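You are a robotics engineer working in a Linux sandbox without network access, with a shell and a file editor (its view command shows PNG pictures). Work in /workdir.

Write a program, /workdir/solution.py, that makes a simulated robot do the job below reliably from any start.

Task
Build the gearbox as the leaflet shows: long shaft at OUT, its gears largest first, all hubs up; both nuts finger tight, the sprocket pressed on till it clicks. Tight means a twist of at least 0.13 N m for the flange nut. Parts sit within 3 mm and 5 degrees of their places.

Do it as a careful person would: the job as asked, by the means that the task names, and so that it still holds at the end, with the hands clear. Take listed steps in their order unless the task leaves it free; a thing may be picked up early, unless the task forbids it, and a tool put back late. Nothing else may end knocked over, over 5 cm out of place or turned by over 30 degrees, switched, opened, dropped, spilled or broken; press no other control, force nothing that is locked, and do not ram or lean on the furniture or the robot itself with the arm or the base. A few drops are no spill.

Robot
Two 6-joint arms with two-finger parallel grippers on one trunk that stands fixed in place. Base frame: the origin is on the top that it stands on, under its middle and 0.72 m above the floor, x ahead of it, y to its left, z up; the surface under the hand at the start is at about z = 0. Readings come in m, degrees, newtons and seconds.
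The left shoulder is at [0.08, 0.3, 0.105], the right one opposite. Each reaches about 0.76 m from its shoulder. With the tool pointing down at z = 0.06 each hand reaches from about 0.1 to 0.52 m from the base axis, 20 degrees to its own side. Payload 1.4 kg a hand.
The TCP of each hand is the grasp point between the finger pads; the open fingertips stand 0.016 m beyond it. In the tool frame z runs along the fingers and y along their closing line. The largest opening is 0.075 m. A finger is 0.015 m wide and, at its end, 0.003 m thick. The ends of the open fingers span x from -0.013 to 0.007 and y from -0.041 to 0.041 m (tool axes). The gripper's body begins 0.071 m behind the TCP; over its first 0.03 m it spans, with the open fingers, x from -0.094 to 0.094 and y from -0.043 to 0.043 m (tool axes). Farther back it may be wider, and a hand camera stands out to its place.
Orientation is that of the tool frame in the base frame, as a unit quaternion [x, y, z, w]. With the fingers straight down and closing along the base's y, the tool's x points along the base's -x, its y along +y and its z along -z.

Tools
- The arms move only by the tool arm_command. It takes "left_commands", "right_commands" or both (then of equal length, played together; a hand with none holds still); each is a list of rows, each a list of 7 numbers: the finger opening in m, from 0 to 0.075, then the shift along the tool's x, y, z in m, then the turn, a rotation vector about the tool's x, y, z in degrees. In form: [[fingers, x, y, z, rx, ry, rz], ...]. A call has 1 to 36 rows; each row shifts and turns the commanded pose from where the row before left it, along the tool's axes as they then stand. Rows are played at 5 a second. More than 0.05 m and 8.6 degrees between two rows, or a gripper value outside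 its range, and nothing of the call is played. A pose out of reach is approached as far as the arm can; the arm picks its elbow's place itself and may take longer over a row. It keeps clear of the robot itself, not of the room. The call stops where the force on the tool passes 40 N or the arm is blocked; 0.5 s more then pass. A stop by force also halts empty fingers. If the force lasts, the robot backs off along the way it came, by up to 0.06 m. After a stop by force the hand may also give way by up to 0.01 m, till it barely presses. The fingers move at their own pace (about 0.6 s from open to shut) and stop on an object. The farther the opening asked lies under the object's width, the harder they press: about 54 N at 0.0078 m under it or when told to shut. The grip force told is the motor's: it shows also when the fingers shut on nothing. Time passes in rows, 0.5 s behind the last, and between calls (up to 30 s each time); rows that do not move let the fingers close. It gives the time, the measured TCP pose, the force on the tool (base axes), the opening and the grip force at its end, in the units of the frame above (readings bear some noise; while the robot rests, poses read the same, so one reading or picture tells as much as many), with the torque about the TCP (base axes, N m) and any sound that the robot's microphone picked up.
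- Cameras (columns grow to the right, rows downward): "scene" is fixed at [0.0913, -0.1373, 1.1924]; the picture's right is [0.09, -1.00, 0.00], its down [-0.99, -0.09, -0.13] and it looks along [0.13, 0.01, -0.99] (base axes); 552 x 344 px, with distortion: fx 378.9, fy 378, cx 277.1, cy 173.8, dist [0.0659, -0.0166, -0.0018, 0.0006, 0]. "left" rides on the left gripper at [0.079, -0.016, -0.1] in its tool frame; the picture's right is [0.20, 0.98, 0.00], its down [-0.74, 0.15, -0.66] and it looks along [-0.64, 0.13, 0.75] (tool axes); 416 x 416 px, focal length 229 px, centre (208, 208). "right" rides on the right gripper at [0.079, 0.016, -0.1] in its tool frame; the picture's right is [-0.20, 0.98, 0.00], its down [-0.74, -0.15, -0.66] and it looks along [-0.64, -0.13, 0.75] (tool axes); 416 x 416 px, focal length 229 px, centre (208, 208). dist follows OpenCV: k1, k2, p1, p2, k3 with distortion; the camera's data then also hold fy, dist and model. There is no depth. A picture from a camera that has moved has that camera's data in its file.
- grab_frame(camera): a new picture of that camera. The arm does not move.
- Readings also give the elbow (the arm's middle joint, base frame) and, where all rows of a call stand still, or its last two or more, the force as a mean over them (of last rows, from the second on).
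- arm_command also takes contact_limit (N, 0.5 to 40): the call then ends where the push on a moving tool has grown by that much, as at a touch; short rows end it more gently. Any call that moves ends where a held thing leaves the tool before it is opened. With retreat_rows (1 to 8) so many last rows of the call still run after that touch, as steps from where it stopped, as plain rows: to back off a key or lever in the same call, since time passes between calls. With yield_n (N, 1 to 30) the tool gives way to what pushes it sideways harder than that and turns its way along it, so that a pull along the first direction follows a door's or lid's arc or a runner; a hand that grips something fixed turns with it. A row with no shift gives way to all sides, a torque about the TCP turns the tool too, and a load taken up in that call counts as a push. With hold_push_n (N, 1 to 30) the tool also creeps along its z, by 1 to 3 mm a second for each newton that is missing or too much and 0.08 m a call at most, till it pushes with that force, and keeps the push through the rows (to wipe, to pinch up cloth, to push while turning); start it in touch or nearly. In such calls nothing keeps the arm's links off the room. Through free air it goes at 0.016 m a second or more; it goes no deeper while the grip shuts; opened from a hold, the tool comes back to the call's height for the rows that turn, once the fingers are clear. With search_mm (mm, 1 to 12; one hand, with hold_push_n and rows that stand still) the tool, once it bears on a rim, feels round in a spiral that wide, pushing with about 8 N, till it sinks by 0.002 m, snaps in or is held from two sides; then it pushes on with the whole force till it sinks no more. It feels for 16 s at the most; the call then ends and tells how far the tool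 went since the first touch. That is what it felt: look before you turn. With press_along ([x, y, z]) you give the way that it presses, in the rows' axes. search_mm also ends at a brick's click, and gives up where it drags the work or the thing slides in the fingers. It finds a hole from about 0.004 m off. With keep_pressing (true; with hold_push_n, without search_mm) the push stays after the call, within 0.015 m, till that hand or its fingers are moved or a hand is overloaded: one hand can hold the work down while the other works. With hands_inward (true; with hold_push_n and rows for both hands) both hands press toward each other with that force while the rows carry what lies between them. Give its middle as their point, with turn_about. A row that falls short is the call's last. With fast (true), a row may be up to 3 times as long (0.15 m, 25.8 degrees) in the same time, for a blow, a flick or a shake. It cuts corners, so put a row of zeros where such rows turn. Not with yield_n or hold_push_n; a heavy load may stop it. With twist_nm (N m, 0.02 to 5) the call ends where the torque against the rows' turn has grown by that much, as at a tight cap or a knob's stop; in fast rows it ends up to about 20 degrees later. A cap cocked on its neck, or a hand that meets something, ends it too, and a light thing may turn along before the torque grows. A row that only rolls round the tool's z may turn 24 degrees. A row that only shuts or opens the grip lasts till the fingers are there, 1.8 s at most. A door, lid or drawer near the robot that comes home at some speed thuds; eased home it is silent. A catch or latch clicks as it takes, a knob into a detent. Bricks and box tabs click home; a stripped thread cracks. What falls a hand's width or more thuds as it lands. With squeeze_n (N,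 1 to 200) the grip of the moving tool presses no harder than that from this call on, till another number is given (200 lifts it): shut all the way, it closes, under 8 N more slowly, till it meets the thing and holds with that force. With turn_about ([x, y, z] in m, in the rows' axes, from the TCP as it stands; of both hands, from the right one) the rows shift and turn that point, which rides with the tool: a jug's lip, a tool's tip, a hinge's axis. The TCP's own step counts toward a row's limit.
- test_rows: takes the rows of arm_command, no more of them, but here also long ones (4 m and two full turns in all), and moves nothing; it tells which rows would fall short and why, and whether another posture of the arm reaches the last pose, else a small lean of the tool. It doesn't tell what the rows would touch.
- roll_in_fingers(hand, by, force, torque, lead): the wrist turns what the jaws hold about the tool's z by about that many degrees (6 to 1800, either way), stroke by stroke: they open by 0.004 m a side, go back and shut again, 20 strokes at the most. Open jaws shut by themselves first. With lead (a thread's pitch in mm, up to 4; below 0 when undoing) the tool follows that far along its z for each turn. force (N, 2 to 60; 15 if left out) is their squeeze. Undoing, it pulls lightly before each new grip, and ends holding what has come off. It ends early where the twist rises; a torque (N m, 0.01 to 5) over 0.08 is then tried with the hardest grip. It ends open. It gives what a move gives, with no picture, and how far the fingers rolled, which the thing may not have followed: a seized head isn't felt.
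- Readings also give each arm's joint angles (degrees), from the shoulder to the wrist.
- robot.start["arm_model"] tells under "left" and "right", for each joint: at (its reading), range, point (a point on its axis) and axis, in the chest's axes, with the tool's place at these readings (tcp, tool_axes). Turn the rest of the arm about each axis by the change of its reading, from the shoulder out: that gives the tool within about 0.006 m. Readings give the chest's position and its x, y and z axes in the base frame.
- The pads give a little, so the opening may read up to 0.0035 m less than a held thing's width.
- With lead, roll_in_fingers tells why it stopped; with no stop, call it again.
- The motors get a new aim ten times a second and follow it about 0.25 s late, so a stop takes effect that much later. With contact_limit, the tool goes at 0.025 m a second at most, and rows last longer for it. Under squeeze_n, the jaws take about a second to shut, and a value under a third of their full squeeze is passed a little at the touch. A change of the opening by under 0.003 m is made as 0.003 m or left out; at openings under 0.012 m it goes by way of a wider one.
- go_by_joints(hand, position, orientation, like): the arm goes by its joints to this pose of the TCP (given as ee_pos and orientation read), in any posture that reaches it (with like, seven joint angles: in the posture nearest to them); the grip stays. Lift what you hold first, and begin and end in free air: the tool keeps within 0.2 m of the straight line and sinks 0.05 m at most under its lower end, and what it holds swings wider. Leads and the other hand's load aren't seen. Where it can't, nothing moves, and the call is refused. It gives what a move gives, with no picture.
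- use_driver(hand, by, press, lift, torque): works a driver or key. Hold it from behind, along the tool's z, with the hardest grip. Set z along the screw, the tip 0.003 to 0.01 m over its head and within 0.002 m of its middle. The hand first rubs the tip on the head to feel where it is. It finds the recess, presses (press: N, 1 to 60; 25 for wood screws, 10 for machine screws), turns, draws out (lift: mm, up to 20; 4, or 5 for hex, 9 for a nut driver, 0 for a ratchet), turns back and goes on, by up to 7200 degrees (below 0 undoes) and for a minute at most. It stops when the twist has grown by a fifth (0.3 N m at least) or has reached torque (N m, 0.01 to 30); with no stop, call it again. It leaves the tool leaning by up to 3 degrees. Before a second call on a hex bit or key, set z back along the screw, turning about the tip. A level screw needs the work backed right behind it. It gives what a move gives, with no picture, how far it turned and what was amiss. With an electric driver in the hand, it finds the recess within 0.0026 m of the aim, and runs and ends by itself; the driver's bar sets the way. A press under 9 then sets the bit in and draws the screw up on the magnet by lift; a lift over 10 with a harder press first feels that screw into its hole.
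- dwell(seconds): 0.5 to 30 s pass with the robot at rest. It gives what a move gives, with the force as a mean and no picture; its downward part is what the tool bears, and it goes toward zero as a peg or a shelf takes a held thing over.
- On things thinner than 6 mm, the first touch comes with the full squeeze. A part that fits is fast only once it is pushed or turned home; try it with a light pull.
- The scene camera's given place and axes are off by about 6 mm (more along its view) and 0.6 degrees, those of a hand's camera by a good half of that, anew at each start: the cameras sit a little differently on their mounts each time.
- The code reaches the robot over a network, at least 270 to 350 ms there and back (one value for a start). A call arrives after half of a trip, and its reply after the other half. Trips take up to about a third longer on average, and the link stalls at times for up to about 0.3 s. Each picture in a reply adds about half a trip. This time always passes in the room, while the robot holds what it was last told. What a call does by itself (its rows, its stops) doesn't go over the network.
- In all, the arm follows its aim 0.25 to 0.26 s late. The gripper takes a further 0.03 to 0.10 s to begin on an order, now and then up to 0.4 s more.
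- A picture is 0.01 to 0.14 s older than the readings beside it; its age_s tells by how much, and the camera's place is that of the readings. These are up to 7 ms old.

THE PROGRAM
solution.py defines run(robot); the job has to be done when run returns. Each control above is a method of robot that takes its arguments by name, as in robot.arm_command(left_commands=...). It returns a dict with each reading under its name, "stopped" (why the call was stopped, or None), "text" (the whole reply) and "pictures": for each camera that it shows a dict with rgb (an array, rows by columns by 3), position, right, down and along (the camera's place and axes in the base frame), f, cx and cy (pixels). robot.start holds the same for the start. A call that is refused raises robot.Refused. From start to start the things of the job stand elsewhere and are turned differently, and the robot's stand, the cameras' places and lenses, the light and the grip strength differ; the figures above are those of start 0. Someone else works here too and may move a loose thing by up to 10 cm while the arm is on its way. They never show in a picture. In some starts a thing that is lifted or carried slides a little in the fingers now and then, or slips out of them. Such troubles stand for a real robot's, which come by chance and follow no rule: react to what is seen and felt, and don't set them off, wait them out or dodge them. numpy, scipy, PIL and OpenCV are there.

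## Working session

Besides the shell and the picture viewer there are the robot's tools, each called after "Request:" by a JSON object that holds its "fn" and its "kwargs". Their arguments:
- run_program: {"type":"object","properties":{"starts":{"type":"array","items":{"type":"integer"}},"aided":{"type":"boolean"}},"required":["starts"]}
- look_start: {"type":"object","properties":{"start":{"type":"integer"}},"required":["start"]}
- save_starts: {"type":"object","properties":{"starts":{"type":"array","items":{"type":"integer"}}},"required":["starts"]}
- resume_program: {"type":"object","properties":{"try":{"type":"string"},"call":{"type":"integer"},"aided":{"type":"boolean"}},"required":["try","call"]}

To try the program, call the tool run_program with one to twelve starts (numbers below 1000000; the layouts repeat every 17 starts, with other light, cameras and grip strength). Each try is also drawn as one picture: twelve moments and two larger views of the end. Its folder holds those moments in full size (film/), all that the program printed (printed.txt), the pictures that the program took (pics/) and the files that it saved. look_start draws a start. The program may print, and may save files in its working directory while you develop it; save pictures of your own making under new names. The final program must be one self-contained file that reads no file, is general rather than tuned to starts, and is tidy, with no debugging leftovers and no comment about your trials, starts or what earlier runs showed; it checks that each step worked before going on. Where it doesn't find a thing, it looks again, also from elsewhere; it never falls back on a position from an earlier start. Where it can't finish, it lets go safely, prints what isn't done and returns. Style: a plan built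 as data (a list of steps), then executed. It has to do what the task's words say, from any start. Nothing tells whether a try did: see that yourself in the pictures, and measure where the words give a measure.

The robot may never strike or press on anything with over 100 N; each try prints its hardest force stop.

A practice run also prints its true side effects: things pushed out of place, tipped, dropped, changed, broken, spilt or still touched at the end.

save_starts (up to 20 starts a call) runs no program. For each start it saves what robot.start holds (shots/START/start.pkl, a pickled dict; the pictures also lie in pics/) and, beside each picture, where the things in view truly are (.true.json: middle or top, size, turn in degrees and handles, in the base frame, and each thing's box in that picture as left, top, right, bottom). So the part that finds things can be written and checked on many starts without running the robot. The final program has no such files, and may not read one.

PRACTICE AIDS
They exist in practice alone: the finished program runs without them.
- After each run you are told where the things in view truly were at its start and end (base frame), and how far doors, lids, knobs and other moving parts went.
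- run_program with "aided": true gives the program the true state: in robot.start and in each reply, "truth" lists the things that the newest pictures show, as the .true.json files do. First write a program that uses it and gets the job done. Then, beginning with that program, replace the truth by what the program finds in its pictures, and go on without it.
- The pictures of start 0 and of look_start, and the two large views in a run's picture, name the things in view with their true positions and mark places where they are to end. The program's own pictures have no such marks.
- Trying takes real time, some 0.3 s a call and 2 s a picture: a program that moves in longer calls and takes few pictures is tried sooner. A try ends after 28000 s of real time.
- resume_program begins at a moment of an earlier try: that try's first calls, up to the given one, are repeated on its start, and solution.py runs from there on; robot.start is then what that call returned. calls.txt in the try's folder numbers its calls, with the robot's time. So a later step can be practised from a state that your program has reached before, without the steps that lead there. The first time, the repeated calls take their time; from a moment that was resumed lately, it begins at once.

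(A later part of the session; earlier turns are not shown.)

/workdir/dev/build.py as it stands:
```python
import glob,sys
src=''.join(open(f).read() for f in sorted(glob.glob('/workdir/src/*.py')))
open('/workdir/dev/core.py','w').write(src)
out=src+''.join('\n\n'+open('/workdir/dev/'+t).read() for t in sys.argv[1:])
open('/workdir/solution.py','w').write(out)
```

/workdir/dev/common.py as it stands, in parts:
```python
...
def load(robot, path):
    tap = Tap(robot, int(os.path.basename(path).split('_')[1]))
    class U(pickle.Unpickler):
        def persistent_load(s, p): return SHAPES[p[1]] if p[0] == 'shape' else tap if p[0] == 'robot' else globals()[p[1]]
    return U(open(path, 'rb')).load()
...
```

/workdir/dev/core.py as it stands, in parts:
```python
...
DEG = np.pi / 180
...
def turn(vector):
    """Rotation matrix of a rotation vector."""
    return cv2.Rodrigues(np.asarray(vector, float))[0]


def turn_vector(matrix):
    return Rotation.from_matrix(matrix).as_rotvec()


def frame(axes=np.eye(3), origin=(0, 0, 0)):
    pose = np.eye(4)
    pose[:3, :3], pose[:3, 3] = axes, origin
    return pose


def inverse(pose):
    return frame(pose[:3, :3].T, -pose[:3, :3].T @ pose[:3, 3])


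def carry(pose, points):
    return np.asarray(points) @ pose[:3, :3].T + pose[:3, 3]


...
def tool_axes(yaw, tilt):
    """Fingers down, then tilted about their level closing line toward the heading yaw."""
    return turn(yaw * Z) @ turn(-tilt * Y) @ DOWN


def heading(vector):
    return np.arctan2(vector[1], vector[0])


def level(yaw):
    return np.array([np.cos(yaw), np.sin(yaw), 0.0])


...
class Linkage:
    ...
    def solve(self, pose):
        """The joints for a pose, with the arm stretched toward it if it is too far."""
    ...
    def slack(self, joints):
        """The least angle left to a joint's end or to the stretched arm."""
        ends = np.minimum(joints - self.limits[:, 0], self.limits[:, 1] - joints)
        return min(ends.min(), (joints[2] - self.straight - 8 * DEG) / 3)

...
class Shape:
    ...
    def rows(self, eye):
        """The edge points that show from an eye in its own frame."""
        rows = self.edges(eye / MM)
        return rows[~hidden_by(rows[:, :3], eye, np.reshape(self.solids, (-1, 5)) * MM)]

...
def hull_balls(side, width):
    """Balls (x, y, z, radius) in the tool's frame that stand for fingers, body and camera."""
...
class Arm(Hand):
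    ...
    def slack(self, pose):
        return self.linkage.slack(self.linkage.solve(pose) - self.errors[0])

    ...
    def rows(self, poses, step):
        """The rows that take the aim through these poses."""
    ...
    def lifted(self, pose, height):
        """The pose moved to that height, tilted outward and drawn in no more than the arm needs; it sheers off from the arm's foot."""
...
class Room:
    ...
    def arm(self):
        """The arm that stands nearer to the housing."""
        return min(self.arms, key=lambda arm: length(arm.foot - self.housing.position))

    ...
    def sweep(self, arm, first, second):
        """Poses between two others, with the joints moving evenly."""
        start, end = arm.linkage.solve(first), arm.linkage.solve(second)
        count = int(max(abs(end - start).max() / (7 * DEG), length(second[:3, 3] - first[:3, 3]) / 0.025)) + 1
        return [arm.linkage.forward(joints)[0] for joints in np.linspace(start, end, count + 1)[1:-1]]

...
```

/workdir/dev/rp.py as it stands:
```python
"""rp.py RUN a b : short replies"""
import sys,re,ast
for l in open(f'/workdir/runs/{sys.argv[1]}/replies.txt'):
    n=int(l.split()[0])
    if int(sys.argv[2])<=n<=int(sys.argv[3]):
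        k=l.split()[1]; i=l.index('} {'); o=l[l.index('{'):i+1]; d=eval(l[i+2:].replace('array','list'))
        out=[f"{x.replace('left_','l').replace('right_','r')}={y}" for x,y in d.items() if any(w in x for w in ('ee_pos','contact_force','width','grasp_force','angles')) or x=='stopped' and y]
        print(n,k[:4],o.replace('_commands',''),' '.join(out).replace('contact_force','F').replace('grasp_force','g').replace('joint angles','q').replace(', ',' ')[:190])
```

Request:
{"fn": "run_program", "kwargs": {"starts": [8,11,13], "aided": true}}

```text
start 8: the program ran to its end; ended at 573 s after 229 calls; force stops 0; side effects: none; picture: runs/029_start8/film.png
truly, at the start (base frame, m): ball bearing middle [0.516, 0.235, 0.006], turned -165.0 degrees; short input shaft middle [0.51, 0.388, 0.059], turned -90.0 degrees; ball bearing middle [0.404, 0.345, 0.006], turned -112.0 degrees; long output shaft middle [0.51, 0.332, 0.07], turned -90.0 degrees; small red-hubbed gear middle [0.225, 0.36, 0.01], turned -116.0 degrees; large red-hubbed gear middle [0.284, -0.083, 0.01], turned -109.0 degrees; small yellow-hubbed gear middle [0.351, 0.458, 0.01], turned -151.0 degrees; large yellow-hubbed gear middle [0.118, 0.013, 0.01], turned 79.0 degrees; large blue-hubbed gear middle [0.232, 0.447, 0.01], turned 46.0 degrees; small blue-hubbed gear middle [0.39, -0.068, 0.01], turned -39.0 degrees; large green-hubbed gear middle [0.306, 0.308, 0.01], turned -87.0 degrees; small green-hubbed gear middle [0.379, 0.014, 0.01], turned 134.0 degrees; bearing bridge middle [0.25, 0.132, 0.006], turned 82.0 degrees; flange nut middle [0.512, 0.111, 0.006], turned -123.0 degrees; flange nut middle [0.559, 0.127, 0.006], turned 4.0 degrees; drive sprocket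 middle [0.555, -0.238, 0.008], turned 158.0 degrees
truly, at the end (base frame, m):

start 11: the program ran to its end; ended at 1017 s after 354 calls; force stops 2, the hardest at 47 N; side effects: none; picture: runs/029_start11/film.png
truly, at the start (base frame, m): ball bearing middle [0.231, 0.408, 0.006], turned 125.0 degrees; short input shaft middle [0.46, 0.338, 0.059], turned -90.0 degrees; ball bearing middle [0.463, 0.205, 0.006], turned 80.0 degrees; long output shaft middle [0.46, 0.282, 0.07], turned -90.0 degrees; small red-hubbed gear middle [0.153, 0.162, 0.01], turned -125.0 degrees; large red-hubbed gear middle [0.188, -0.236, 0.01], turned -35.0 degrees; small yellow-hubbed gear middle [0.338, 0.422, 0.01], turned -88.0 degrees; large yellow-hubbed gear middle [0.129, -0.024, 0.01], turned -29.0 degrees; large blue-hubbed gear middle [0.183, 0.327, 0.01], turned 94.0 degrees; small blue-hubbed gear middle [0.399, -0.247, 0.01], turned 23.0 degrees; large green-hubbed gear middle [0.378, 0.289, 0.01], turned -161.0 degrees; small green-hubbed gear middle [0.258, -0.077, 0.01], turned 180.0 degrees; bearing bridge middle [0.407, -0.084, 0.006], turned -90.0 degrees; flange nut middle [0.459, 0.114, 0.006], turned -135.0 degrees; flange nut middle [0.403, -0.312, 0.006], turned -16.0 degrees; drive sprocket middle [0.588, -0.154, 0.008], turned 101.0 degrees
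truly, at the end (base frame, m):

start 13: the program ran to its end; ended at 507 s after 201 calls; force stops 0; side effects: none; picture: runs/029_start13/film.png
truly, at the start (base frame, m): ball bearing middle [0.34, 0.162, 0.006], turned -58.0 degrees; short input shaft middle [0.298, 0.069, 0.059], turned -45.0 degrees; ball bearing middle [0.111, 0.141, 0.006], turned -146.0 degrees; long output shaft middle [0.338, 0.03, 0.07], turned -45.0 degrees; small red-hubbed gear middle [0.178, -0.178, 0.01], turned 73.0 degrees; large red-hubbed gear middle [0.477, -0.555, 0.01], turned 172.0 degrees; small yellow-hubbed gear middle [0.142, 0.032, 0.01], turned 110.0 degrees; large yellow-hubbed gear middle [0.417, -0.458, 0.01], turned 87.0 degrees; large blue-hubbed gear middle [0.109, -0.076, 0.01], turned -76.0 degrees; small blue-hubbed gear middle [0.645, -0.394, 0.01], turned -56.0 degrees; large green-hubbed gear middle [0.274, -0.022, 0.01], turned -39.0 degrees; small green-hubbed gear middle [0.556, -0.35, 0.01], turned -29.0 degrees; bearing bridge middle [0.323, -0.283, 0.006], turned 137.0 degrees; flange nut middle [0.62, -0.187, 0.006], turned 151.0 degrees; drive sprocket middle [0.536, -0.208, 0.008], turned -71.0 degrees; leaflet middle [0.599, 0.028, 0.133], turned -46.0 degrees
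truly, at the end (base frame, m): ball bearing middle [0.344, 0.17, 0.006], turned -62.0 degrees; short input shaft middle [0.298, 0.069, 0.059], turned -45.0 degrees; ball bearing middle [0.111, 0.141, 0.006], turned -146.0 degrees; long output shaft middle [0.338, 0.03, 0.07], turned -45.0 degrees; small red-hubbed gear middle [0.355, -0.401, 0.01], turned 32.0 degrees; large red-hubbed gear middle [0.477, -0.555, 0.01], turned 172.0 degrees; small yellow-hubbed gear middle [0.114, -0.013, 0.01], turned -18.0 degrees; large yellow-hubbed gear middle [0.417, -0.458, 0.01], turned 87.0 degrees; large blue-hubbed gear middle [0.109, -0.076, 0.01], turned -76.0 degrees; small blue-hubbed gear middle [0.645, -0.394, 0.01], turned -56.0 degrees; large green-hubbed gear middle [0.274, -0.022, 0.01], turned -39.0 degrees; small green-hubbed gear middle [0.593, -0.299, 0.01], turned -29.0 degrees; bearing bridge middle [0.323, -0.283, 0.006], turned 137.0 degrees; flange nut middle [0.247, -0.288, 0.006], turned 68.0 degrees; flange nut middle [0.368, -0.476, 0.006], turned 84.0 degrees; drive sprocket middle [0.536, -0.208, 0.008], turned -71.0 degrees
```

```bash
cd /workdir; for d in runs/029*; do echo $d; grep -E "DROP|RESULT" $d/log.txt | cut -c1-150; done
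```

```text
runs/029_start11
RESULT bearing True calls 11 [232.9 410.3   0.2] true [231. 408.] z[ 0. 11.] tilt 0 yaw 125.0
DROP small yellow gear 132 [380. 460. 160.] true [531. 622.] z[-14.  46.] tilt 132 yaw 4.0
RESULT small yellow gear True calls 44 [370.2 471.2   0. ] true [368. 467.] z[ 0. 19.] tilt 0 yaw -56.0
DROP bearing 90 [300. 340.  60.] true [302. 323.] z[-1. 36.] tilt 90 yaw -171.0
RESULT bearing True calls 33 [297.4 342.8   0. ] 
RESULT sprocket True calls 12 [ 593.4 -148.1   -0. ] 
DROP nut 136 [ 400. -360.  190.] 
RESULT nut True calls 17 [ 301.8 -376.2   -0. ] 
NODROP nut
NODROP large green gear
RESULT large blue gear True calls 17 [199.1 501.2   0. ] 
NODROP large red gear
DROP small red gear 120 [200. 100. 120.] 
RESULT small red gear False calls 104 [251.9 145.   20.2] 
runs/029_start13
NODROP nut
RESULT sprocket True calls 12 [ 529.6 -204.5   -0.1] true [ 536. -208.] z[ 0. 15.] tilt 0 yaw -71.0
DROP small red gear 125 [ 320. -420.  120.] true [ 355. -401.] z[ 0. 19.] tilt 0 yaw 32.0
RESULT small red gear True calls 12 [ 348.9 -398.6    0. ] true [ 355. -401.] z[ 0. 19.] tilt 0 yaw 32.0
RESULT bearing True calls 12 [334.1 172.4  -0. ] true [344. 170.] z[ 0. 11.] tilt 0 yaw -62.0
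NODROP small blue gear
RESULT bearing True calls 11 [103.2 142.3   0.1] true [111. 141.] z[ 0. 11.] tilt 0 yaw -146.0
RESULT small green gear True calls 11 [ 584.  -299.5    0. ] true [ 593. -299.] z[ 0. 19.] tilt 0 yaw -29.0
DROP nut 117 [ 320. -480.  140.] true [ 368. -476.] z[ 0. 12.] tilt 0 yaw 84.0
RESULT nut True calls 12 [ 361.  -475.6   -0. ] true [ 368. -476.] z[ 0. 12.] tilt 0 yaw 84.0
DROP small yellow gear 116 [140.  40. 120.] true [114. -13.] z[ 0. 19.] tilt 0 yaw -18.0
RESULT small yellow gear True calls 18 [102.8 -12.4   0. ] true [114. -13.] z[ 0. 19.] tilt 0 yaw -18.0
runs/029_start8
RESULT large yellow gear True calls 11 [131.   58.6   0. ] true [138.  59.] z[ 0. 19.] tilt 0 yaw 79.0
NODROP bridge
DROP large red gear 122 [140. -60. 120.] true [  68. -158.] z[ 0. 19.] tilt 0 yaw -80.0
RESULT large red gear True calls 13 [  65.8 -167.1    0. ] true [  68. -158.] z[ 0. 19.] tilt 0 yaw -80.0
NODROP nut
NODROP small yellow gear
DROP bearing 90 [420. 420.  60.] true [446. 398.] z[ 0. 35.] tilt 90 yaw 17.0
RESULT bearing True calls 34 [419.  439.8   0. ] true [440. 431.] z[ 0. 11.] tilt 0 yaw -161.0
DROP bearing 90 [380. 360.  60.] 
RESULT bearing True calls 12 [377.2 372.   -0. ] 
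DROP large green gear 119 [180. -40. 120.] 
RESULT large green gear True calls 13 [ 131.4 -134.5    0. ] 
DROP small green gear 138 [180. -40. 190.] 
RESULT small green gear True calls 12 [ 200.5 -109.3   -0. ] 
NODROP large blue gear
RESULT sprocket True calls 12 [ 560.2 -224.6    0. ] 
```

```bash
cd /workdir; for d in runs/029*; do echo $d; grep -E "PRINT|~~" $d/log.txt | cut -c1-210; done; awk '/== small red/{f=1} f' runs/029_start11/log.txt | grep -v -E "look [lr][0-9]+ \[\]|adopt" | cut -c1-200 | head -30
```

```text
runs/029_start11
   ~~ 49 {'left hand out of reach, approached as fa': "row 3 (row 3: the arm would meet the robot's body; short by 0.009 m and 0.0 degrees)"} left hand out of reach, approached as far as the arm can [227.5 410.
PRINT inject the left arm was stopped: left hand out of reach, approached as far as the arm can
   ~~ 69 {'heard': 'thud'} None [380.1 459.9 157.6] [ 0.7  0.2 -0.9] [131.3 -33.3]
PRINT inject the sprocket is not where it was
   ~~ 191 {'heard': 'thud'} None [ 399.3 -360.1  189.3] [-0.1 -0.5 -0.9] [ -94.  -111.4]
PRINT inject no free way for the left arm
   ~~ 247 {'heard': 'thud'} None [200.3 101.3 121.8] [0.7 0.9 0.5] [-84.7 -92.7]
   ~~ 265 {'left hand out of reach, approached as fa': "row 3 (row 3: the arm would meet the robot's body; short by 0.011 m and 0.0 degrees)"} left hand out of reach, approached as far as the arm can [169.5 120
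PRINT the left arm was stopped: left hand out of reach, approached as far as the arm can
   ~~ 278 {'stopped in row 2 (left hand)': 'the force on the tool passed its limit at 47 N (the readings are from after the stop); the'} stopped in row 2 (left hand): the force on the tool passed its limit a [1
PRINT the left arm was stopped: stopped in row 2 (left hand): the force on the tool passed its limit at 47 N (the readings are from after the stop); the commanded pose is now the measured one
   ~~ 291 {'the left forearm leant on something, up ': ''} None [308.3 428.3  47.3] [ 0.1 -0.3  1.5] [-45.4 -80.6]
   ~~ 293 {'the left forearm leant on something, up ': ''} None [303.7 429.8  31.1] [-0.7 -0.9 -0.7] [-46.2 -78.7]
   ~~ 295 {'the left forearm leant on something, up ': ''} None [304.2 429.8  27.5] [-1.1 -0.1  1.3] [-45.8 -79. ]
   ~~ 296 {'the left forearm leant on something, up ': ''} None [303.7 430.   26.8] [-2.1  0.2  1.8] None
   ~~ 297 {'the left forearm leant on something, up ': ''} None [291.8 410.6  78.8] [-6.1  4.2 -1.6] None
   ~~ 298 {'the left forearm leant on something, up ': ''} None [264.2 443.8 188.1] [ 0.1 -0.6 -1.1] None
   ~~ 325 {'left hand out of reach, approached as fa': "row 3 (row 3: the arm would meet the robot's body; short by 0.01 m and 0.0 degrees)"} left hand out of reach, approached as far as the arm can [222.9 159.
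PRINT the left arm was stopped: left hand out of reach, approached as far as the arm can
   ~~ 337 {'stopped in row 3 (left hand)': 'the force on the tool passed its limit at 40 N (the readings are from after the stop); the'} stopped in row 3 (left hand): the force on the tool passed its limit a [2
PRINT the left arm was stopped: stopped in row 3 (left hand): the force on the tool passed its limit at 40 N (the readings are from after the stop); the commanded pose is now the measured one
   ~~ 348 {'right hand out of reach, approached as f': "row 2 (row 2: the arm would meet the robot's body; short by 0.007 m and 0.0 degrees)"} right hand out of reach, approached as far as the arm can [209.3 15
PRINT the right arm was stopped: right hand out of reach, approached as far as the arm can
runs/029_start13
PRINT inject the sprocket is not where it was
   ~~ 97 {'stopped in row 5 (left hand)': 'the held thing left the tool; the commanded pose is now the measured one'} stopped in row 5 (left hand): the held thing left the tool; the comman [320.5 171.  123.1] [
PRINT inject the left arm was stopped: stopped in row 5 (left hand): the held thing left the tool; the commanded pose is now the measured one
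   ~~ 115 {'left hand out of reach, approached as fa': "row 1 (row 1: the arm would meet the robot's body; short by 0.008 m and 0.0 degrees)"} left hand out of reach, approached as far as the arm can [ 97.  146
PRINT inject the left arm was stopped: left hand out of reach, approached as far as the arm can
PRINT inject the small green gear is not where it was
   ~~ 154 {'heard': 'thud'} None [ 322.1 -478.6  140.8] [ 0.3 -0.2 -0.5] [136.1 -24.1]
   ~~ 180 {'heard': 'thud'} None [137.6  40.5 121.4] [ 0.1  0.4 -0.1] [-117.4  -50.9]
runs/029_start8
PRINT inject the large yellow gear is not where it was
   ~~ 73 {'heard': 'thud'} None [139.7 -59.8 123.9] [-0.4  0.  -0.6] [-85.3  89.4]
   ~~ 198 {'heard': 'thud'} None [178.5 -38.3 194.7] [-1.4 -0.5 -0.1] [-145.9    7.5]
PRINT inject the sprocket is not where it was
== small red gear 638.2 call 236
  239 look l53 [True] small red gear [   0.1   -0.    -0.2 -191.7   51.9    0.5] at [154.7 165.1   0.2] 
  242 look l54 [True] small red gear [   0.1   -0.    -0.2 -191.7   52.     0.6] at [154.6 165.1   0.3] 
  244 close_on left small red gear w 24.7 tilt 36 yaw -75 at [155.4 165.3   0.3]
   ~~ 247 {'heard': 'thud'} None [200.3 101.3 121.8] [0.7 0.9 0.5] [-84.7 -92.7]
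DROP small red gear 120 [200. 100. 120.] 
  261 inspect small red gear at [226.2  95.3 130.9] -> True fallen True lean 180 [194.3  98.9   9.6] 
  264 look l58 [True] small red gear [-169.1   61.     2.5 -148.5  -18.    18.5] at [198.6  96.2  18.2] 
   ~~ 265 {'left hand out of reach, approached as fa': "row 3 (row 3: the arm would meet the robot's body; short by 0.011 m and 0.0 degrees)"} left hand out of reach, approached as far as the arm can 
   !! 265 pick_fallen the left arm was stopped: left hand out of reach, approached as far as the arm can
PRINT the left arm was stopped: left hand out of reach, approached as far as the arm can
  272 look l59 [True] small red gear [-168.9   61.1    3.8 -152.6  -15.    20.3] at [194.5  99.5  20. ] 
  275 look l60 [True] small red gear [-168.8   61.2    3.8 -152.7  -14.9   20.4] at [194.4  99.7  20.1] 
   ~~ 278 {'stopped in row 2 (left hand)': 'the force on the tool passed its limit at 47 N (the readings are from after the stop); the'} stopped in row 2 (left hand): the force on the tool passed its 
   !! 278 pick_fallen the left arm was stopped: stopped in row 2 (left hand): the force on the tool passed its limit at 47 N (the readings are from after the stop); the commanded pose is now the measu
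PRINT the left arm was stopped: stopped in row 2 (left hand): the force on the tool passed its limit at 47 N (the readings are from after the stop); the commanded pose is now the measured one
  285 look l61 [True] small red gear [-167.7   61.9    3.5 -152.6  -15.1   20.4] at [194.5  99.4  20. ] 
  288 look l62 [True] small red gear [-167.1   62.2    3.7 -152.8  -15.1   20.5] at [194.4  99.5  20.2] 
  290 pick_fallen left small red gear w 37.7 lean 177 alpha -130 at [193.2 100.3  10.7] 
   ~~ 291 {'the left forearm leant on something, up ': ''} None [308.3 428.3  47.3] [ 0.1 -0.3  1.5] [-45.4 -80.6]
  292 look l63 [True] small red gear [-45.9 -79.1 -49.4 -37.7 314.8  40.9] at [307.6 429.9  40.5] 
   ~~ 293 {'the left forearm leant on something, up ': ''} None [303.7 429.8  31.1] [-0.7 -0.9 -0.7] [-46.2 -78.7]
   ~~ 295 {'the left forearm leant on something, up ': ''} None [304.2 429.8  27.5] [-1.1 -0.1  1.3] [-45.8 -79. ]
   ~~ 296 {'the left forearm leant on something, up ': ''} None [303.7 430.   26.8] [-2.1  0.2  1.8] None
  296 put_down [300. 440.   0.] yaw -60 pitch -88 tilt 41
   ~~ 297 {'the left forearm leant on something, up ': ''} None [291.8 410.6  78.8] [-6.1  4.2 -1.6] None
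   ~~ 298 {'the left forearm leant on something, up ': ''} None [264.2 443.8 188.1] [ 0.1 -0.6 -1.1] None
  303 inspect small red gear at [298.5 439.6   0. ] -> True fallen True lean 180 [277.2 472.6   9.5] 
  305 look l67 [True] small red gear [179.6   5.1  -2.2 -62.5 358.2  18.5] at [282.1 473.2  18.1] 
  308 look l68 [True] small red gear [179.5   5.1  -2.5 -63.1 358.1  18.9] at [281.7 473.1  18.5] 
```

```bash
cd /workdir; grep -o "the left forearm leant[^']*'" runs/029_start11/replies.txt | uniq | head -3;  python dev/rp.py 029_start11 291 293;  python dev/rp.py 029_start11 276 278; cat > dev/x17.py <<'E'
import re
def run(robot):
    job=load(robot,'/workdir/runs/025_start46/state_142_4.pkl'); rng=np.random.default_rng(1); D=[]; arm=job.arms[0]; L=arm.linkage; n=0
    ok=lambda p: L.slack(L.solve(p))>1*DEG and carry(p,hull_balls('left',.04)[:,:3])[:,2].min()>-.01
    while n<900:
        own=rng.random()<.5; c=np.array([.06,.3,0]) if own else np.array([0,0,0.]); ang=rng.uniform(-110,110)*DEG if own else rng.uniform(-20,75)*DEG
        z=rng.choice([.02,.03,.05,.1,.15,.2]); p0=c+.34*level(ang)+z*Z; p1=c+.07*level(ang)+z*Z
        ax=tool_axes(heading((p0+2*p1)/3-arm.foot)+rng.choice([rng.uniform(-110,110),rng.uniform(-30,30)])*DEG,rng.uniform(-50,60)*DEG)
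        if rng.random()<.2: ax=ax@turn(rng.uniform(-100,100)*DEG*Z)
        pts=[frame(ax,q) for q in np.linspace(p0,p1,28)]; good=[ok(p) for p in pts]
        idx=[i for i in range(28) if good[i]]
        if len(idx)<12 or idx[-1]<18 or not all(good[idx[0]:idx[-1]]): continue
        a,b=pts[idx[0]],pts[idx[-1]]; w=float(rng.choice([0,.03,.045,.075])); rows=[];cur=arm.told
        up=arm.lifted(a,.2)
        if up is None: continue
        for p in [*job.sweep(arm,cur,up)[::3],up,a,b]:
            ch=inverse(cur)@p; rows.append([w,*ch[:3,3].tolist(),*(turn_vector(ch[:3,:3])/DEG).tolist()]); cur=p
        n+=1
        try: t=robot.test_rows(left_commands=rows)['text']
        except robot.Refused as e: t='REF '+str(e)
        D.append((own,a,b,w,len(rows),t))
    pickle.dump((D,[x.told for x in job.arms]),open('guard.pkl','wb'))
E
python dev/build.py common.py x17.py
```

```text
the left forearm leant on something, up to 8 N'
the left forearm leant on something, up to 10 N'
the left forearm leant on something, up to 7 N'
291 arm_ {'left': 24} lee_pos=[0.3027 0.4241 0.0457] lF=[0.1 -0.3 1.5] lwidth=0.0377 lg=49.4 lq=[-1.0 25.1 0.0 110.0 68.3 123.4 -50.4]
292 grab {'camera': 'left'} 
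293 arm_ {'left': 3} lee_pos=[0.2977 0.4266 0.0301] lF=[-0.7 -0.9 -0.7] lwidth=0.0377 lg=50.0 lq=[-1.9 27.2 0.0 111.2 66.1 122.6 -50.9]
276 arm_ {'left': 4} lee_pos=[0.177 0.0936 0.0279] lF=[-12.1 6.3 21.6] lwidth=0.0632 lg=0.1 lq=[98.7 -5.0 0.0 153.3 28.6 133.8 -91.1]
277 arm_ {'left': 3} lee_pos=[0.1784 0.0946 0.0253] lF=[-17.4 8.9 31.6] lwidth=0.0634 lg=0.0 lq=[98.3 -4.4 0.0 153.5 28.2 133.8 -91.5]
278 arm_ {'left': 3} stopped=stopped in row 2 (left hand): the force on the tool passed its limit at 47 N (the readings are from after the stop); the commanded pose is now the measured one lee_pos=[0.1775 0.0928
```

Request:
{"fn": "resume_program", "kwargs": {"try": "025_start46", "call": 142}}

```text
start 46: the program ran to its end; ended at 618 s after 900 calls; force stops 0; side effects: none; picture: runs/030_start46/film.png
truly, at the start (base frame, m): ball bearing middle [0.455, 0.189, 0.006], turned -96.0 degrees; short input shaft middle [0.46, 0.338, 0.059], turned -90.0 degrees; ball bearing middle [0.372, 0.433, 0.006], turned 46.0 degrees; long output shaft middle [0.46, 0.282, 0.07], turned -90.0 degrees; small red-hubbed gear middle [0.192, 0.33, 0.01], turned 171.0 degrees; large red-hubbed gear middle [0.184, -0.213, 0.01], turned 51.0 degrees; small yellow-hubbed gear middle [0.281, 0.465, 0.01], turned 163.0 degrees; large yellow-hubbed gear middle [0.099, 0.042, 0.01], turned 78.0 degrees; large blue-hubbed gear middle [0.193, 0.427, 0.01], turned -172.0 degrees; small blue-hubbed gear middle [0.329, -0.213, 0.01], turned -20.0 degrees; large green-hubbed gear middle [0.344, 0.333, 0.01], turned 100.0 degrees; small green-hubbed gear middle [0.395, -0.108, 0.01], turned -66.0 degrees; bearing bridge middle [0.116, 0.15, 0.006], turned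 14.0 degrees; flange nut middle [0.252, 0.159, 0.006], turned -13.0 degrees; flange nut middle [0.247, 0.001, 0.006], turned -20.0 degrees; drive sprocket middle [0.461, -0.224, 0.008], turned -90.0 degrees
truly, at the end (base frame, m): ball bearing middle [0.345, 0.135, 0.022], turned -148.0 degrees; short input shaft middle [0.345, 0.135, 0.067], turned -165.0 degrees; ball bearing middle [0.345, 0.085, 0.022], turned 53.0 degrees; long output shaft middle [0.345, 0.085, 0.078], turned -120.0 degrees; large red-hubbed gear middle [0.184, -0.213, 0.01], turned 51.0 degrees; small yellow-hubbed gear middle [0.281, 0.465, 0.01], turned 163.0 degrees; large yellow-hubbed gear middle [0.099, 0.042, 0.01], turned 78.0 degrees; large blue-hubbed gear middle [0.193, 0.427, 0.01], turned -172.0 degrees; small blue-hubbed gear middle [0.329, -0.213, 0.01], turned -20.0 degrees; small green-hubbed gear middle [0.395, -0.108, 0.01], turned -66.0 degrees; bearing bridge middle [0.116, 0.15, 0.006], turned 14.0 degrees; flange nut middle [0.252, 0.159, 0.006], turned -13.0 degrees; flange nut middle [0.247, 0.001, 0.006], turned -20.0 degrees; drive sprocket middle [0.461, -0.224, 0.008], turned -90.0 degrees; leaflet middle [0.635, 0.13, 0.133], turned -93.0 degrees; clogged filter element middle [0.315, -0.855, 0.038], turned -90.0 degrees
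```

```bash
cd /workdir; ls; ls src dev runs; wc -l src/*.py
```

```text
dev
pics
runs
shots
solution.py
src
start0
v
dev:
V.pkl
ba.py
ba_005_start8_left.pkl
base0.py
base1.py
bias.py
bias2.py
build.py
common.py
core.py
d005.pkl
dims.py
ed.py
ev.py
evd.py
evh.py
evs.py
fake.py
ffit.py
fk.sh
gauged.pkl
gauged2.pkl
hfit.py
hp.py
kin0.py
layouts.json
log.txt
m2.py
m3.py
meas.py
off.py
rect.py
rep.sh
rp.py
sh.py
st.py
sum.py
t1.py
t10.py
t11.py
t12.py
t13.py
t14.py
t15.py
t16.py
t17.py
t18.py
t19.py
t2.py
t20.py
t21.py
t22.py
t23.py
t24.py
t25.py
t26.py
t27.py
t28.py
t29.py
t3.pkl
t3.py
t30.py
t31.py
t32.py
t33.py
t34.py
t35.py
t36.py
t37.py
t38.py
t39.py
t4.py
t5.py
t6.py
t7.py
t8.py
t9.py
trace.py
u.py
x1.py
x10.py
x11.py
x12.py
x13.py
x14.py
x15.py
x16.py
x17.py
x2.py
x3.py
x4.py
x5.py
x6.py
x7.py
x8.py
x9.py
xh.py
xs.py

runs:
002_start1
003_start3
004_start5
005_start8
006_start4
007_start8
008_start8
009_start8
010_start8
011_start8
012_start8
013_start8
014_start1
014_start6
015_start11
015_start15
015_start25
015_start4
016_start1
016_start11
016_start14
016_start8
017_start0
017_start1
017_start13
017_start14
017_start8
017_start9
018_start11
019_start1
019_start11
019_start13
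019_start14
019_start3
019_start8
020_start8
021_start17
021_start19
021_start20
021_start22
021_start23
021_start24
021_start26
021_start28
021_start30
021_start31
022_start17
023_start20
023_start26
023_start28
024_start1
024_start8
025_start36
025_start40
025_start41
025_start43
025_start44
025_start46
025_start49
025_start50
026_start46
027_start46
028_start46
029_start11
029_start13
029_start8
030_start46

src:
a_geometry.py
b_shapes.py
c_vision.py
d_belief.py
e_arm.py
f_room.py
g_search.py
h_handling.py
h_rescue.py
i_assembly.py
j_plan.py
   188 src/a_geometry.py
   311 src/b_shapes.py
   393 src/c_vision.py
   161 src/d_belief.py
   146 src/e_arm.py
   195 src/f_room.py
   283 src/g_search.py
   377 src/h_handling.py
    75 src/h_rescue.py
   318 src/i_assembly.py
   120 src/j_plan.py
  2567 total
```

```bash
cd /workdir; cat src/e_arm.py src/f_room.py
```

```text
# ---------------------------------------------------------------------- arms

OPEN, NEAREST = 0.075, 0.17
PINCH, FINGERTIP = np.array([[1, 0, 10], [2, 0, 15]]) * MM
GUARDED_HAND = np.array([[-35, 0, -86, 80], [97, 0, -109, 20], [0, 0, -10, 30]]) * MM
TIP_BEYOND, TIP_HALF = 5 * MM, 6 * MM


def finger_balls():
    """Points on the faces of the shut finger at +y, in mm, with no radius."""
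    balls = []
    for z in np.arange(15, -72, -5.0):
        back, inner, outer = (np.interp(-z, -FINGER_Z, table) for table in (FINGER_BACK, FINGER_INNER, FINGER_OUTER))
        back = min(back, -2)
        balls += [(x, y, z, 0) for x in np.linspace(FINGER_FRONT, back, 2 + int((FINGER_FRONT - back) / 9)) for y in (inner, outer)]
        balls += [(FINGER_FRONT, y, z, 0) for y in np.arange(inner + 7, outer - 3, 7)]
    return np.array(balls)


def hull_balls(side, width):
    """Balls (x, y, z, radius) in the tool's frame that stand for fingers, body and camera."""
    finger = FINGER_BALLS + [0, width / MM / 2, 0, 0]
    half, sign = max(43, width / MM / 2 + 30) - 12, 1 if side == "left" else -1
    palm = [(x, y, -83, 12) for x in np.linspace(-82, 4, 8) for y in np.linspace(-half, half, 7)]
    body = [(-44, 0, z, 32) for z in (-110, -135, -160)]
    camera = [(85, -17 * sign, -106, 24)] + [(x, -8 * sign, -125, 14) for x in (0, 20, 40, 60)]
    return np.vstack([finger, finger * [1, -1, 1, 1], palm, body, camera]) * MM


FINGER_BALLS = finger_balls()


class Arm(Hand):
    """Moves one arm through poses that are given in the true frame."""

    MOST_ROWS = 36

    def __init__(self, robot, belief, side):
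        super().__init__(belief, robot.start, side)
        self.robot, self.reply = robot, robot.start
        self.opening, self.held, self.heard = OPEN, None, set()
        self.aim = self.told
        self.foot = self.linkage.base * [1, 1, 0]

    def note(self, reply):
        self.reply, self.width = reply, reply[self.side + "_width"]
        self.heard.update(sound for sound in ("snap", "click") if sound in str(reply.get("heard")))
        self.read(frame(Rotation.from_quat(reply[self.side + "_orientation"]).as_matrix(), reply[self.side + "_ee_pos"]))

    @property
    def force(self):
        return np.array(self.reply[self.side + "_contact_force"])

    def slack(self, pose):
        return self.linkage.slack(self.linkage.solve(pose) - self.errors[0])

    def still(self, count=1):
        return [[self.opening, 0, 0, 0, 0, 0, 0]] * count

    def rows(self, poses, step):
        """The rows that take the aim through these poses."""
        rows = []
        for pose in poses:
            goal = self.linkage.forward(self.joints_for(pose))[0]
            twist = twist_between(self.aim, goal)
            for following in between(self.aim, goal, int(max(length(twist[3:]) / step, length(twist[:3]) / (8.4 * DEG))) + 1):
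                change = inverse(self.aim) @ following
                rows.append([self.opening, *change[:3, 3].tolist(), *(turn_vector(change[:3, :3]) / DEG).tolist()])
                self.aim = following
        return rows

    def play(self, rows, **options):
        """Plays the rows; tells why they were cut short, if they were."""
        for first in range(0, len(rows), self.MOST_ROWS):
            self.note(self.robot.arm_command(**{self.side + "_commands": rows[first:first + self.MOST_ROWS]}, **options))
            stop = self.reply["stopped"] or next((key for key in self.reply if "out of reach" in key), None)
            if stop:
                self.aim = self.told
                return stop
        return None

    def follow(self, poses, step=0.045, rest=1):
        stop = self.play(self.rows(poses, step) + self.still(rest))
        if stop:
            raise Trouble(f"the {self.side} arm was stopped: {stop}")

    def miss(self, pose):
        """How far the tool is from a pose, with a degree counting as a millimetre."""
        twist = twist_between(self.pose, pose)
        return max(length(twist[3:]), length(twist[:3]) / DEG * MM)

    def learn_trail(self, gain):
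        """Allows for the tool coming to rest off its aim."""
        self.aim = twisted(self.aim, gain * twist_between(self.aim, self.told))

    def settle(self, pose, within=1.0 * MM, tries=4):
        """Brings the tool to a pose in free air. The joints stick and slip, so corrections are damped."""
        for _ in range(tries):
            if self.miss(pose) < within:
                break
            gap = twist_between(self.pose, pose)
            self.follow([twisted(pose, -gap * MM / length(gap[3:]) * 2), pose] if length(gap[3:]) > 6 * MM else [pose], 0.015)
            self.learn_trail(0.6)

    def set_opening(self, opening, **options):
        self.opening = float(np.clip(opening, 0, OPEN))
        self.play(self.still(3), **options)

    def lifted(self, pose, height):
        """The pose moved to that height, tilted outward and drawn in no more than the arm needs; it sheers off from the arm's foot."""
        outward = level(heading(pose[:3, 3] - self.foot))
        sheer = max(min(height - pose[2, 3] - 0.02, 0.125 - (pose[:3, 3] - self.foot) @ outward), 0)
        for cost in range(12):
            for drawn in range(cost // 2 + 1):
                axes = turn(np.cross(outward, Z) * 5 * DEG * (cost - 2 * drawn)) @ pose[:3, :3]
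                moved = frame(axes, pose[:3, 3] * [1, 1, 0] + height * Z + (sheer - 0.02 * drawn) * outward)
                if self.slack(moved) > 2.5 * DEG:
                    return moved
        return None

    def eased(self):
        """The present pose, with any joint that stands at its end taken back from it."""
        joints = np.clip(self.joints, self.linkage.limits[:, 0] + 4 * DEG, self.linkage.limits[:, 1] - 4 * DEG)
        return self.linkage.forward(joints + (self.errors * self.now).sum(0))[0] if self.slack(self.pose) < DEG else self.pose

    def drawn_in(self, pose, distance):
        outward = pose[:3, 3] * [1, 1, 0] - self.foot
        return shifted(pose, -np.clip(length(outward) - NEAREST, 0, distance) * level(heading(outward)))

    def balls(self, pose, hull):
        """The hull at a pose, with the wrist and the forearm, in the base frame."""
        spots = self.linkage.forward(self.linkage.solve(pose))[1]
        limbs = np.vstack([spots[4], np.linspace(spots[3], spots[2], 6)])
        return np.vstack([np.c_[carry(pose, hull[:, :3]), hull[:, 3]], np.c_[limbs, np.full(7, 0.045)]])

    def guarded(self, pose):
        """Balls round the hand, the forearm and, the last five, the upper arm; the robot keeps them clear of itself."""
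        spots = self.linkage.forward(self.linkage.solve(pose))[1]
        limbs = np.vstack([spots[4], np.linspace(spots[3], spots[2], 5), np.linspace(spots[2], spots[1], 6)[1:]])
        return np.vstack([np.c_[carry(pose, GUARDED_HAND[:, :3]), GUARDED_HAND[:, 3]], np.c_[limbs, np.full(len(limbs), 0.069)]])

    def poised(self, swing, reach, roll=0.0, tilt=0.0):
        """A pose above all that stands on the bench, or None."""
        return self.lifted(frame(tool_axes(swing + roll, tilt), self.foot + reach * level(swing)), 0.19)


# ---------------------------------------------------------------------- room

KINDS = ["housing", "rack", "leaflet", "long shaft", "short shaft", "bridge", "sprocket",
         "bearing", "bearing", "nut", "nut", *TEETH]
MAST = [[0, 0, 0.055, 0, 0.03], [0, 0, 0.048, 0, 0.11]] + [[0.025 - 0.36 * z, 0, 0.036, z - 0.03, z + 0.03] for z in np.arange(0.12, 0.6, 0.05)]
STAND = np.array([[0.06, 0.3, 0.058, 0, 0.17], [0.06, -0.3, 0.058, 0, 0.17], *MAST])
GUARDED_MAST = np.array([[min(0.025 - 0.36 * z, 0), 0, z, 0.036] for z in np.arange(0.03, 0.6, 0.04)])
LEAFLET_ZONE = 0.13
ON_TABLE = sigmas_of(0.3, 0, 4, 0.3)


def gaps(balls, solids):
    """The least distance between balls and upright cylinders."""
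    low, high = balls[:, :2].min(0) - 0.08, balls[:, :2].max(0) + 0.08
    near = ((solids[:, :2] + solids[:, 2:3] > low) & (solids[:, :2] - solids[:, 2:3] < high)).all(1)
    solids = np.float32(solids[near & (solids[:, 4] > (balls[:, 2] - balls[:, 3]).min() - 0.04)])
    if not len(solids):
        return 0.04
    x, y, z, radius = np.float32(balls[balls[:, 2] - balls[:, 3] < solids[:, 4].max() + 0.04]).T[..., None]
    across = np.hypot(x - solids[:, 0], y - solids[:, 1]) - solids[:, 2]
    up = np.maximum(solids[:, 3] - z, z - solids[:, 4])
    distance = np.hypot(np.maximum(across, 0), np.maximum(up, 0)) + np.minimum(np.maximum(across, up), 0)
    return float((distance - radius).min(initial=0.04))


def heights(points, solids, margin):
    """The top of the highest of these cylinders, widened by a margin, at each point."""
    tops = np.zeros(points.shape[:-1], np.float32)
    for x, y, radius, _, top in solids:
        tops[(length(points[..., :2] - [x, y]) < radius + margin) & (tops < top)] = top
    return tops


class Room:
    """The robot's picture of its workplace: what is where, and how to get about in it."""

    MATCH_NOISE = np.diag(sigmas_of(0.1, 0.1, 0.1, 0.1) ** 2)

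    def __init__(self, robot):
        self.robot, self.belief = robot, Belief()
        self.arms = [Arm(robot, self.belief, side) for side in SIDES]
        self.things = [Thing(self.belief, kind) for kind in KINDS]
        self.housing, self.rack, self.leaflet, *self.parts = self.things
        self.rests, self.idle = {}, {arm: np.vstack([GUARDED_MAST, [*arm.foot[:2], 0.04, 0.088]]) for arm in self.arms}
        self.view, self.seen = None, {}

    @property
    def arm(self):
        """The arm that stands nearer to the housing."""
        return min(self.arms, key=lambda arm: length(arm.foot - self.housing.position))

    @property
    def ahead(self):
        return heading(self.housing.pose[:3, 0])

    def other(self, arm):
        return self.arms[arm is self.arms[0]]

    def known(self, *but):
        return [thing for thing in self.things if thing.known and thing not in but]

    def named(self, kind):
        return next(thing for thing in self.things if thing.kind == kind)

    def solids(self, *but):
        return np.vstack([STAND] + [thing.solids() for thing in self.known(*but)])

    # ----- looking

    def weigh(self, slope, outline, least=0.45, window=None):
        """Matches an outline and, if enough of it is found, learns from it."""
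        match = outline.match(slope @ self.belief.spread @ slope.T + self.MATCH_NOISE if window is None else np.diag(window ** 2))
        if match is None or match.count < 14:
            return None
        if match.score > least * match.count / (match.count + 10) and match.share > least:
            self.belief.update(slope, self.MATCH_NOISE, match.information, match.target)
            return True
        return False

    def picture(self, arm):
        view = View(self.robot.grab_frame(camera=arm.side)["pictures"][arm.side])
        arm.read(view.told @ inverse(arm.mount))
        view.pose = arm.camera.pose
        if arm.width > 0.02 and not arm.held:
            slope = arm.slope() - lever(arm.pose[:3, 3] - arm.camera.position) @ arm.camera.slope()
            self.weigh(slope, Outline(view, Shape(finger_edges(arm.width / MM)), arm.pose, [], masked=False), 0.6)
            view.pose = arm.camera.pose
        view.hide_gripper(arm.pose, arm.width)
        return view

    def sight(self, arm, view, thing, window=None):
        """Whether the thing is where it is believed to be; None if the view can't tell."""
        view.pose = arm.camera.pose
        view, shape = (view.coarser(thing.shape, thing.pose), thing.shape.lying) if thing.leaning else (view, thing.shape)
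        outline = Outline(view, shape, thing.pose, self.solids(thing))
        return self.weigh(thing.slope_against(arm.camera), outline, window=window)

    def look(self, arm, *things):
        """Takes a picture and tells for each of these things whether it shows it."""
        self.view = self.picture(arm)
        others = [thing for thing in self.known(self.leaflet) if length(thing.position - arm.camera.position) < 0.38]
        self.seen = {thing: self.sight(arm, self.view, thing) for thing in dict.fromkeys([self.housing, *things, *others])}
        self.view.pose = arm.camera.pose
        return [self.seen[thing] for thing in things]

    # ----- getting about

    def leaflet_gaps(self, points):
        """Until the leaflet is found, all behind the housing counts as taken."""
        if not self.leaflet.known:
            return LEAFLET_ZONE - carry(inverse(self.housing.pose), points)[..., 0]
        x, y, z = np.moveaxis(carry(inverse(self.leaflet.pose), points), -1, 0)
        before = z * np.sin(LEAFLET_LEAN) - x * np.cos(LEAFLET_LEAN)
        return np.max([before, abs(y) - LEAFLET_HALF * MM, z - LEAFLET_TALL * MM, x - 0.2], 0)

    def wall_gaps(self, points):
        return BENCH_BACK * MM - carry(inverse(self.housing.pose), points)[..., 0]

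    def leeway(self, arm, pose):
        """About how far the robot is from stopping the arm for meeting the stand or the other arm at rest."""
        own, others = arm.guarded(pose)[:-5, None], self.idle[self.other(arm)]
        return (length(own[..., :3] - others[:, :3]) - own[..., 3] - others[:, 3]).min()

    def clearance(self, arm, pose, hull, solids):
        """How near the arm comes to anything at that pose; the fingers may touch the bench."""
        balls = arm.balls(pose, hull)
        middles, radii = balls[:, :3], balls[:, 3]
        return min(gaps(balls[:-3], solids), (middles[:, 2] - radii)[radii > 0.0115].min(), self.leeway(arm, pose) / 2 + 0.007,
                   (self.leaflet_gaps(middles) - radii).min() - 0.005, (self.wall_gaps(middles) - radii).min() - 0.025)

    def hull(self, arm):
        """The arm's hull with what it holds."""
        balls = hull_balls(arm.side, max(arm.opening, arm.width))
        if arm.held:
            rims = carry(arm.held.local, arm.held.shape.rims)
            balls = np.vstack([balls, np.c_[rims, np.zeros(len(rims))]])
        return balls

    def column(self, arm, pose, height):
        """Poses straight up from this one, or None if the arm doesn't get that high."""
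        count = int(np.ceil((height - pose[2, 3]) / 0.03))
        poses = [pose] + [arm.lifted(pose, z) for z in np.linspace(pose[2, 3], height, max(count, 0) + 1)[1:]]
        return None if any(pose is None for pose in poses) else poses

    def sweep(self, arm, first, second):
        """Poses between two others, with the joints moving evenly."""
        start, end = arm.linkage.solve(first), arm.linkage.solve(second)
        count = int(max(abs(end - start).max() / (7 * DEG), length(second[:3, 3] - first[:3, 3]) / 0.025)) + 1
        return [arm.linkage.forward(joints)[0] for joints in np.linspace(start, end, count + 1)[1:-1]]

    def route(self, arm, goal):
        """Up, across and down, as low as leaves room; drawn in toward the arm's foot if that is needed."""
        hull, solids = self.hull(arm), self.solids(arm.held)
        best, best_gap = None, -np.inf
        for drawn in (0, 0.05, 0.1, 0.2):
            for height in (0.07, 0.1, 0.13, 0.16, 0.19, 0.22, 0.25, 0.28):
                up, down = self.column(arm, arm.eased(), height), self.column(arm, goal, height)
                if up is None or down is None:
                    break
                inner = [arm.drawn_in(pose, drawn) for pose in (up[-1], down[-1])]
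                stops = [up[-1], *(pose for pose in inner if drawn and arm.slack(pose) > 2 * DEG), down[-1]]
                across = [pose for first, second in zip(stops, stops[1:]) for pose in self.sweep(arm, first, second) + [second]][:-1]
                gap = min((min(self.clearance(arm, pose, hull, solids), carry(pose, hull[:, :3])[:, 2].min() - 0.015)
                           for pose in across), default=1)
                if gap > best_gap:
                    best, best_gap = up[1:] + across + down[::-1], gap
                if gap > 0.022:
                    return best
            if best_gap > 0.012:
                break
        if best_gap < 0.004:
            raise Trouble(f"no free way for the {arm.side} arm")
        return best

    def travel(self, arm, goal):
        stop = arm.play(arm.rows(self.route(arm, goal), 0.045) + arm.still())
        if stop and "out of reach" not in stop:
            raise Trouble(f"the {arm.side} arm was stopped: {stop}")
        if stop:
            arm.follow([arm.eased()] + self.route(arm, goal))
        arm.learn_trail(0.9)
        arm.settle(goal, 5 * MM, 2)

    def choose_rest(self, arm):
        """A pose out to the arm's own side; an arm that stands near the wall is drawn in and stays short of it."""
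        side = np.sign(arm.foot[1])
        swing, reach = (side * 85 * DEG, 0.28) if self.wall_gaps(arm.foot) > 0.5 else (self.ahead - side * 50 * DEG, NEAREST)
        self.rests[arm] = arm.poised(swing, reach, tilt=20 * DEG)
        self.idle[arm] = np.vstack([self.idle[arm], arm.guarded(self.rests[arm])])

    def park(self, arm):
        if arm.miss(self.rests[arm]) > 0.03:
            self.travel(arm, self.rests[arm])
```

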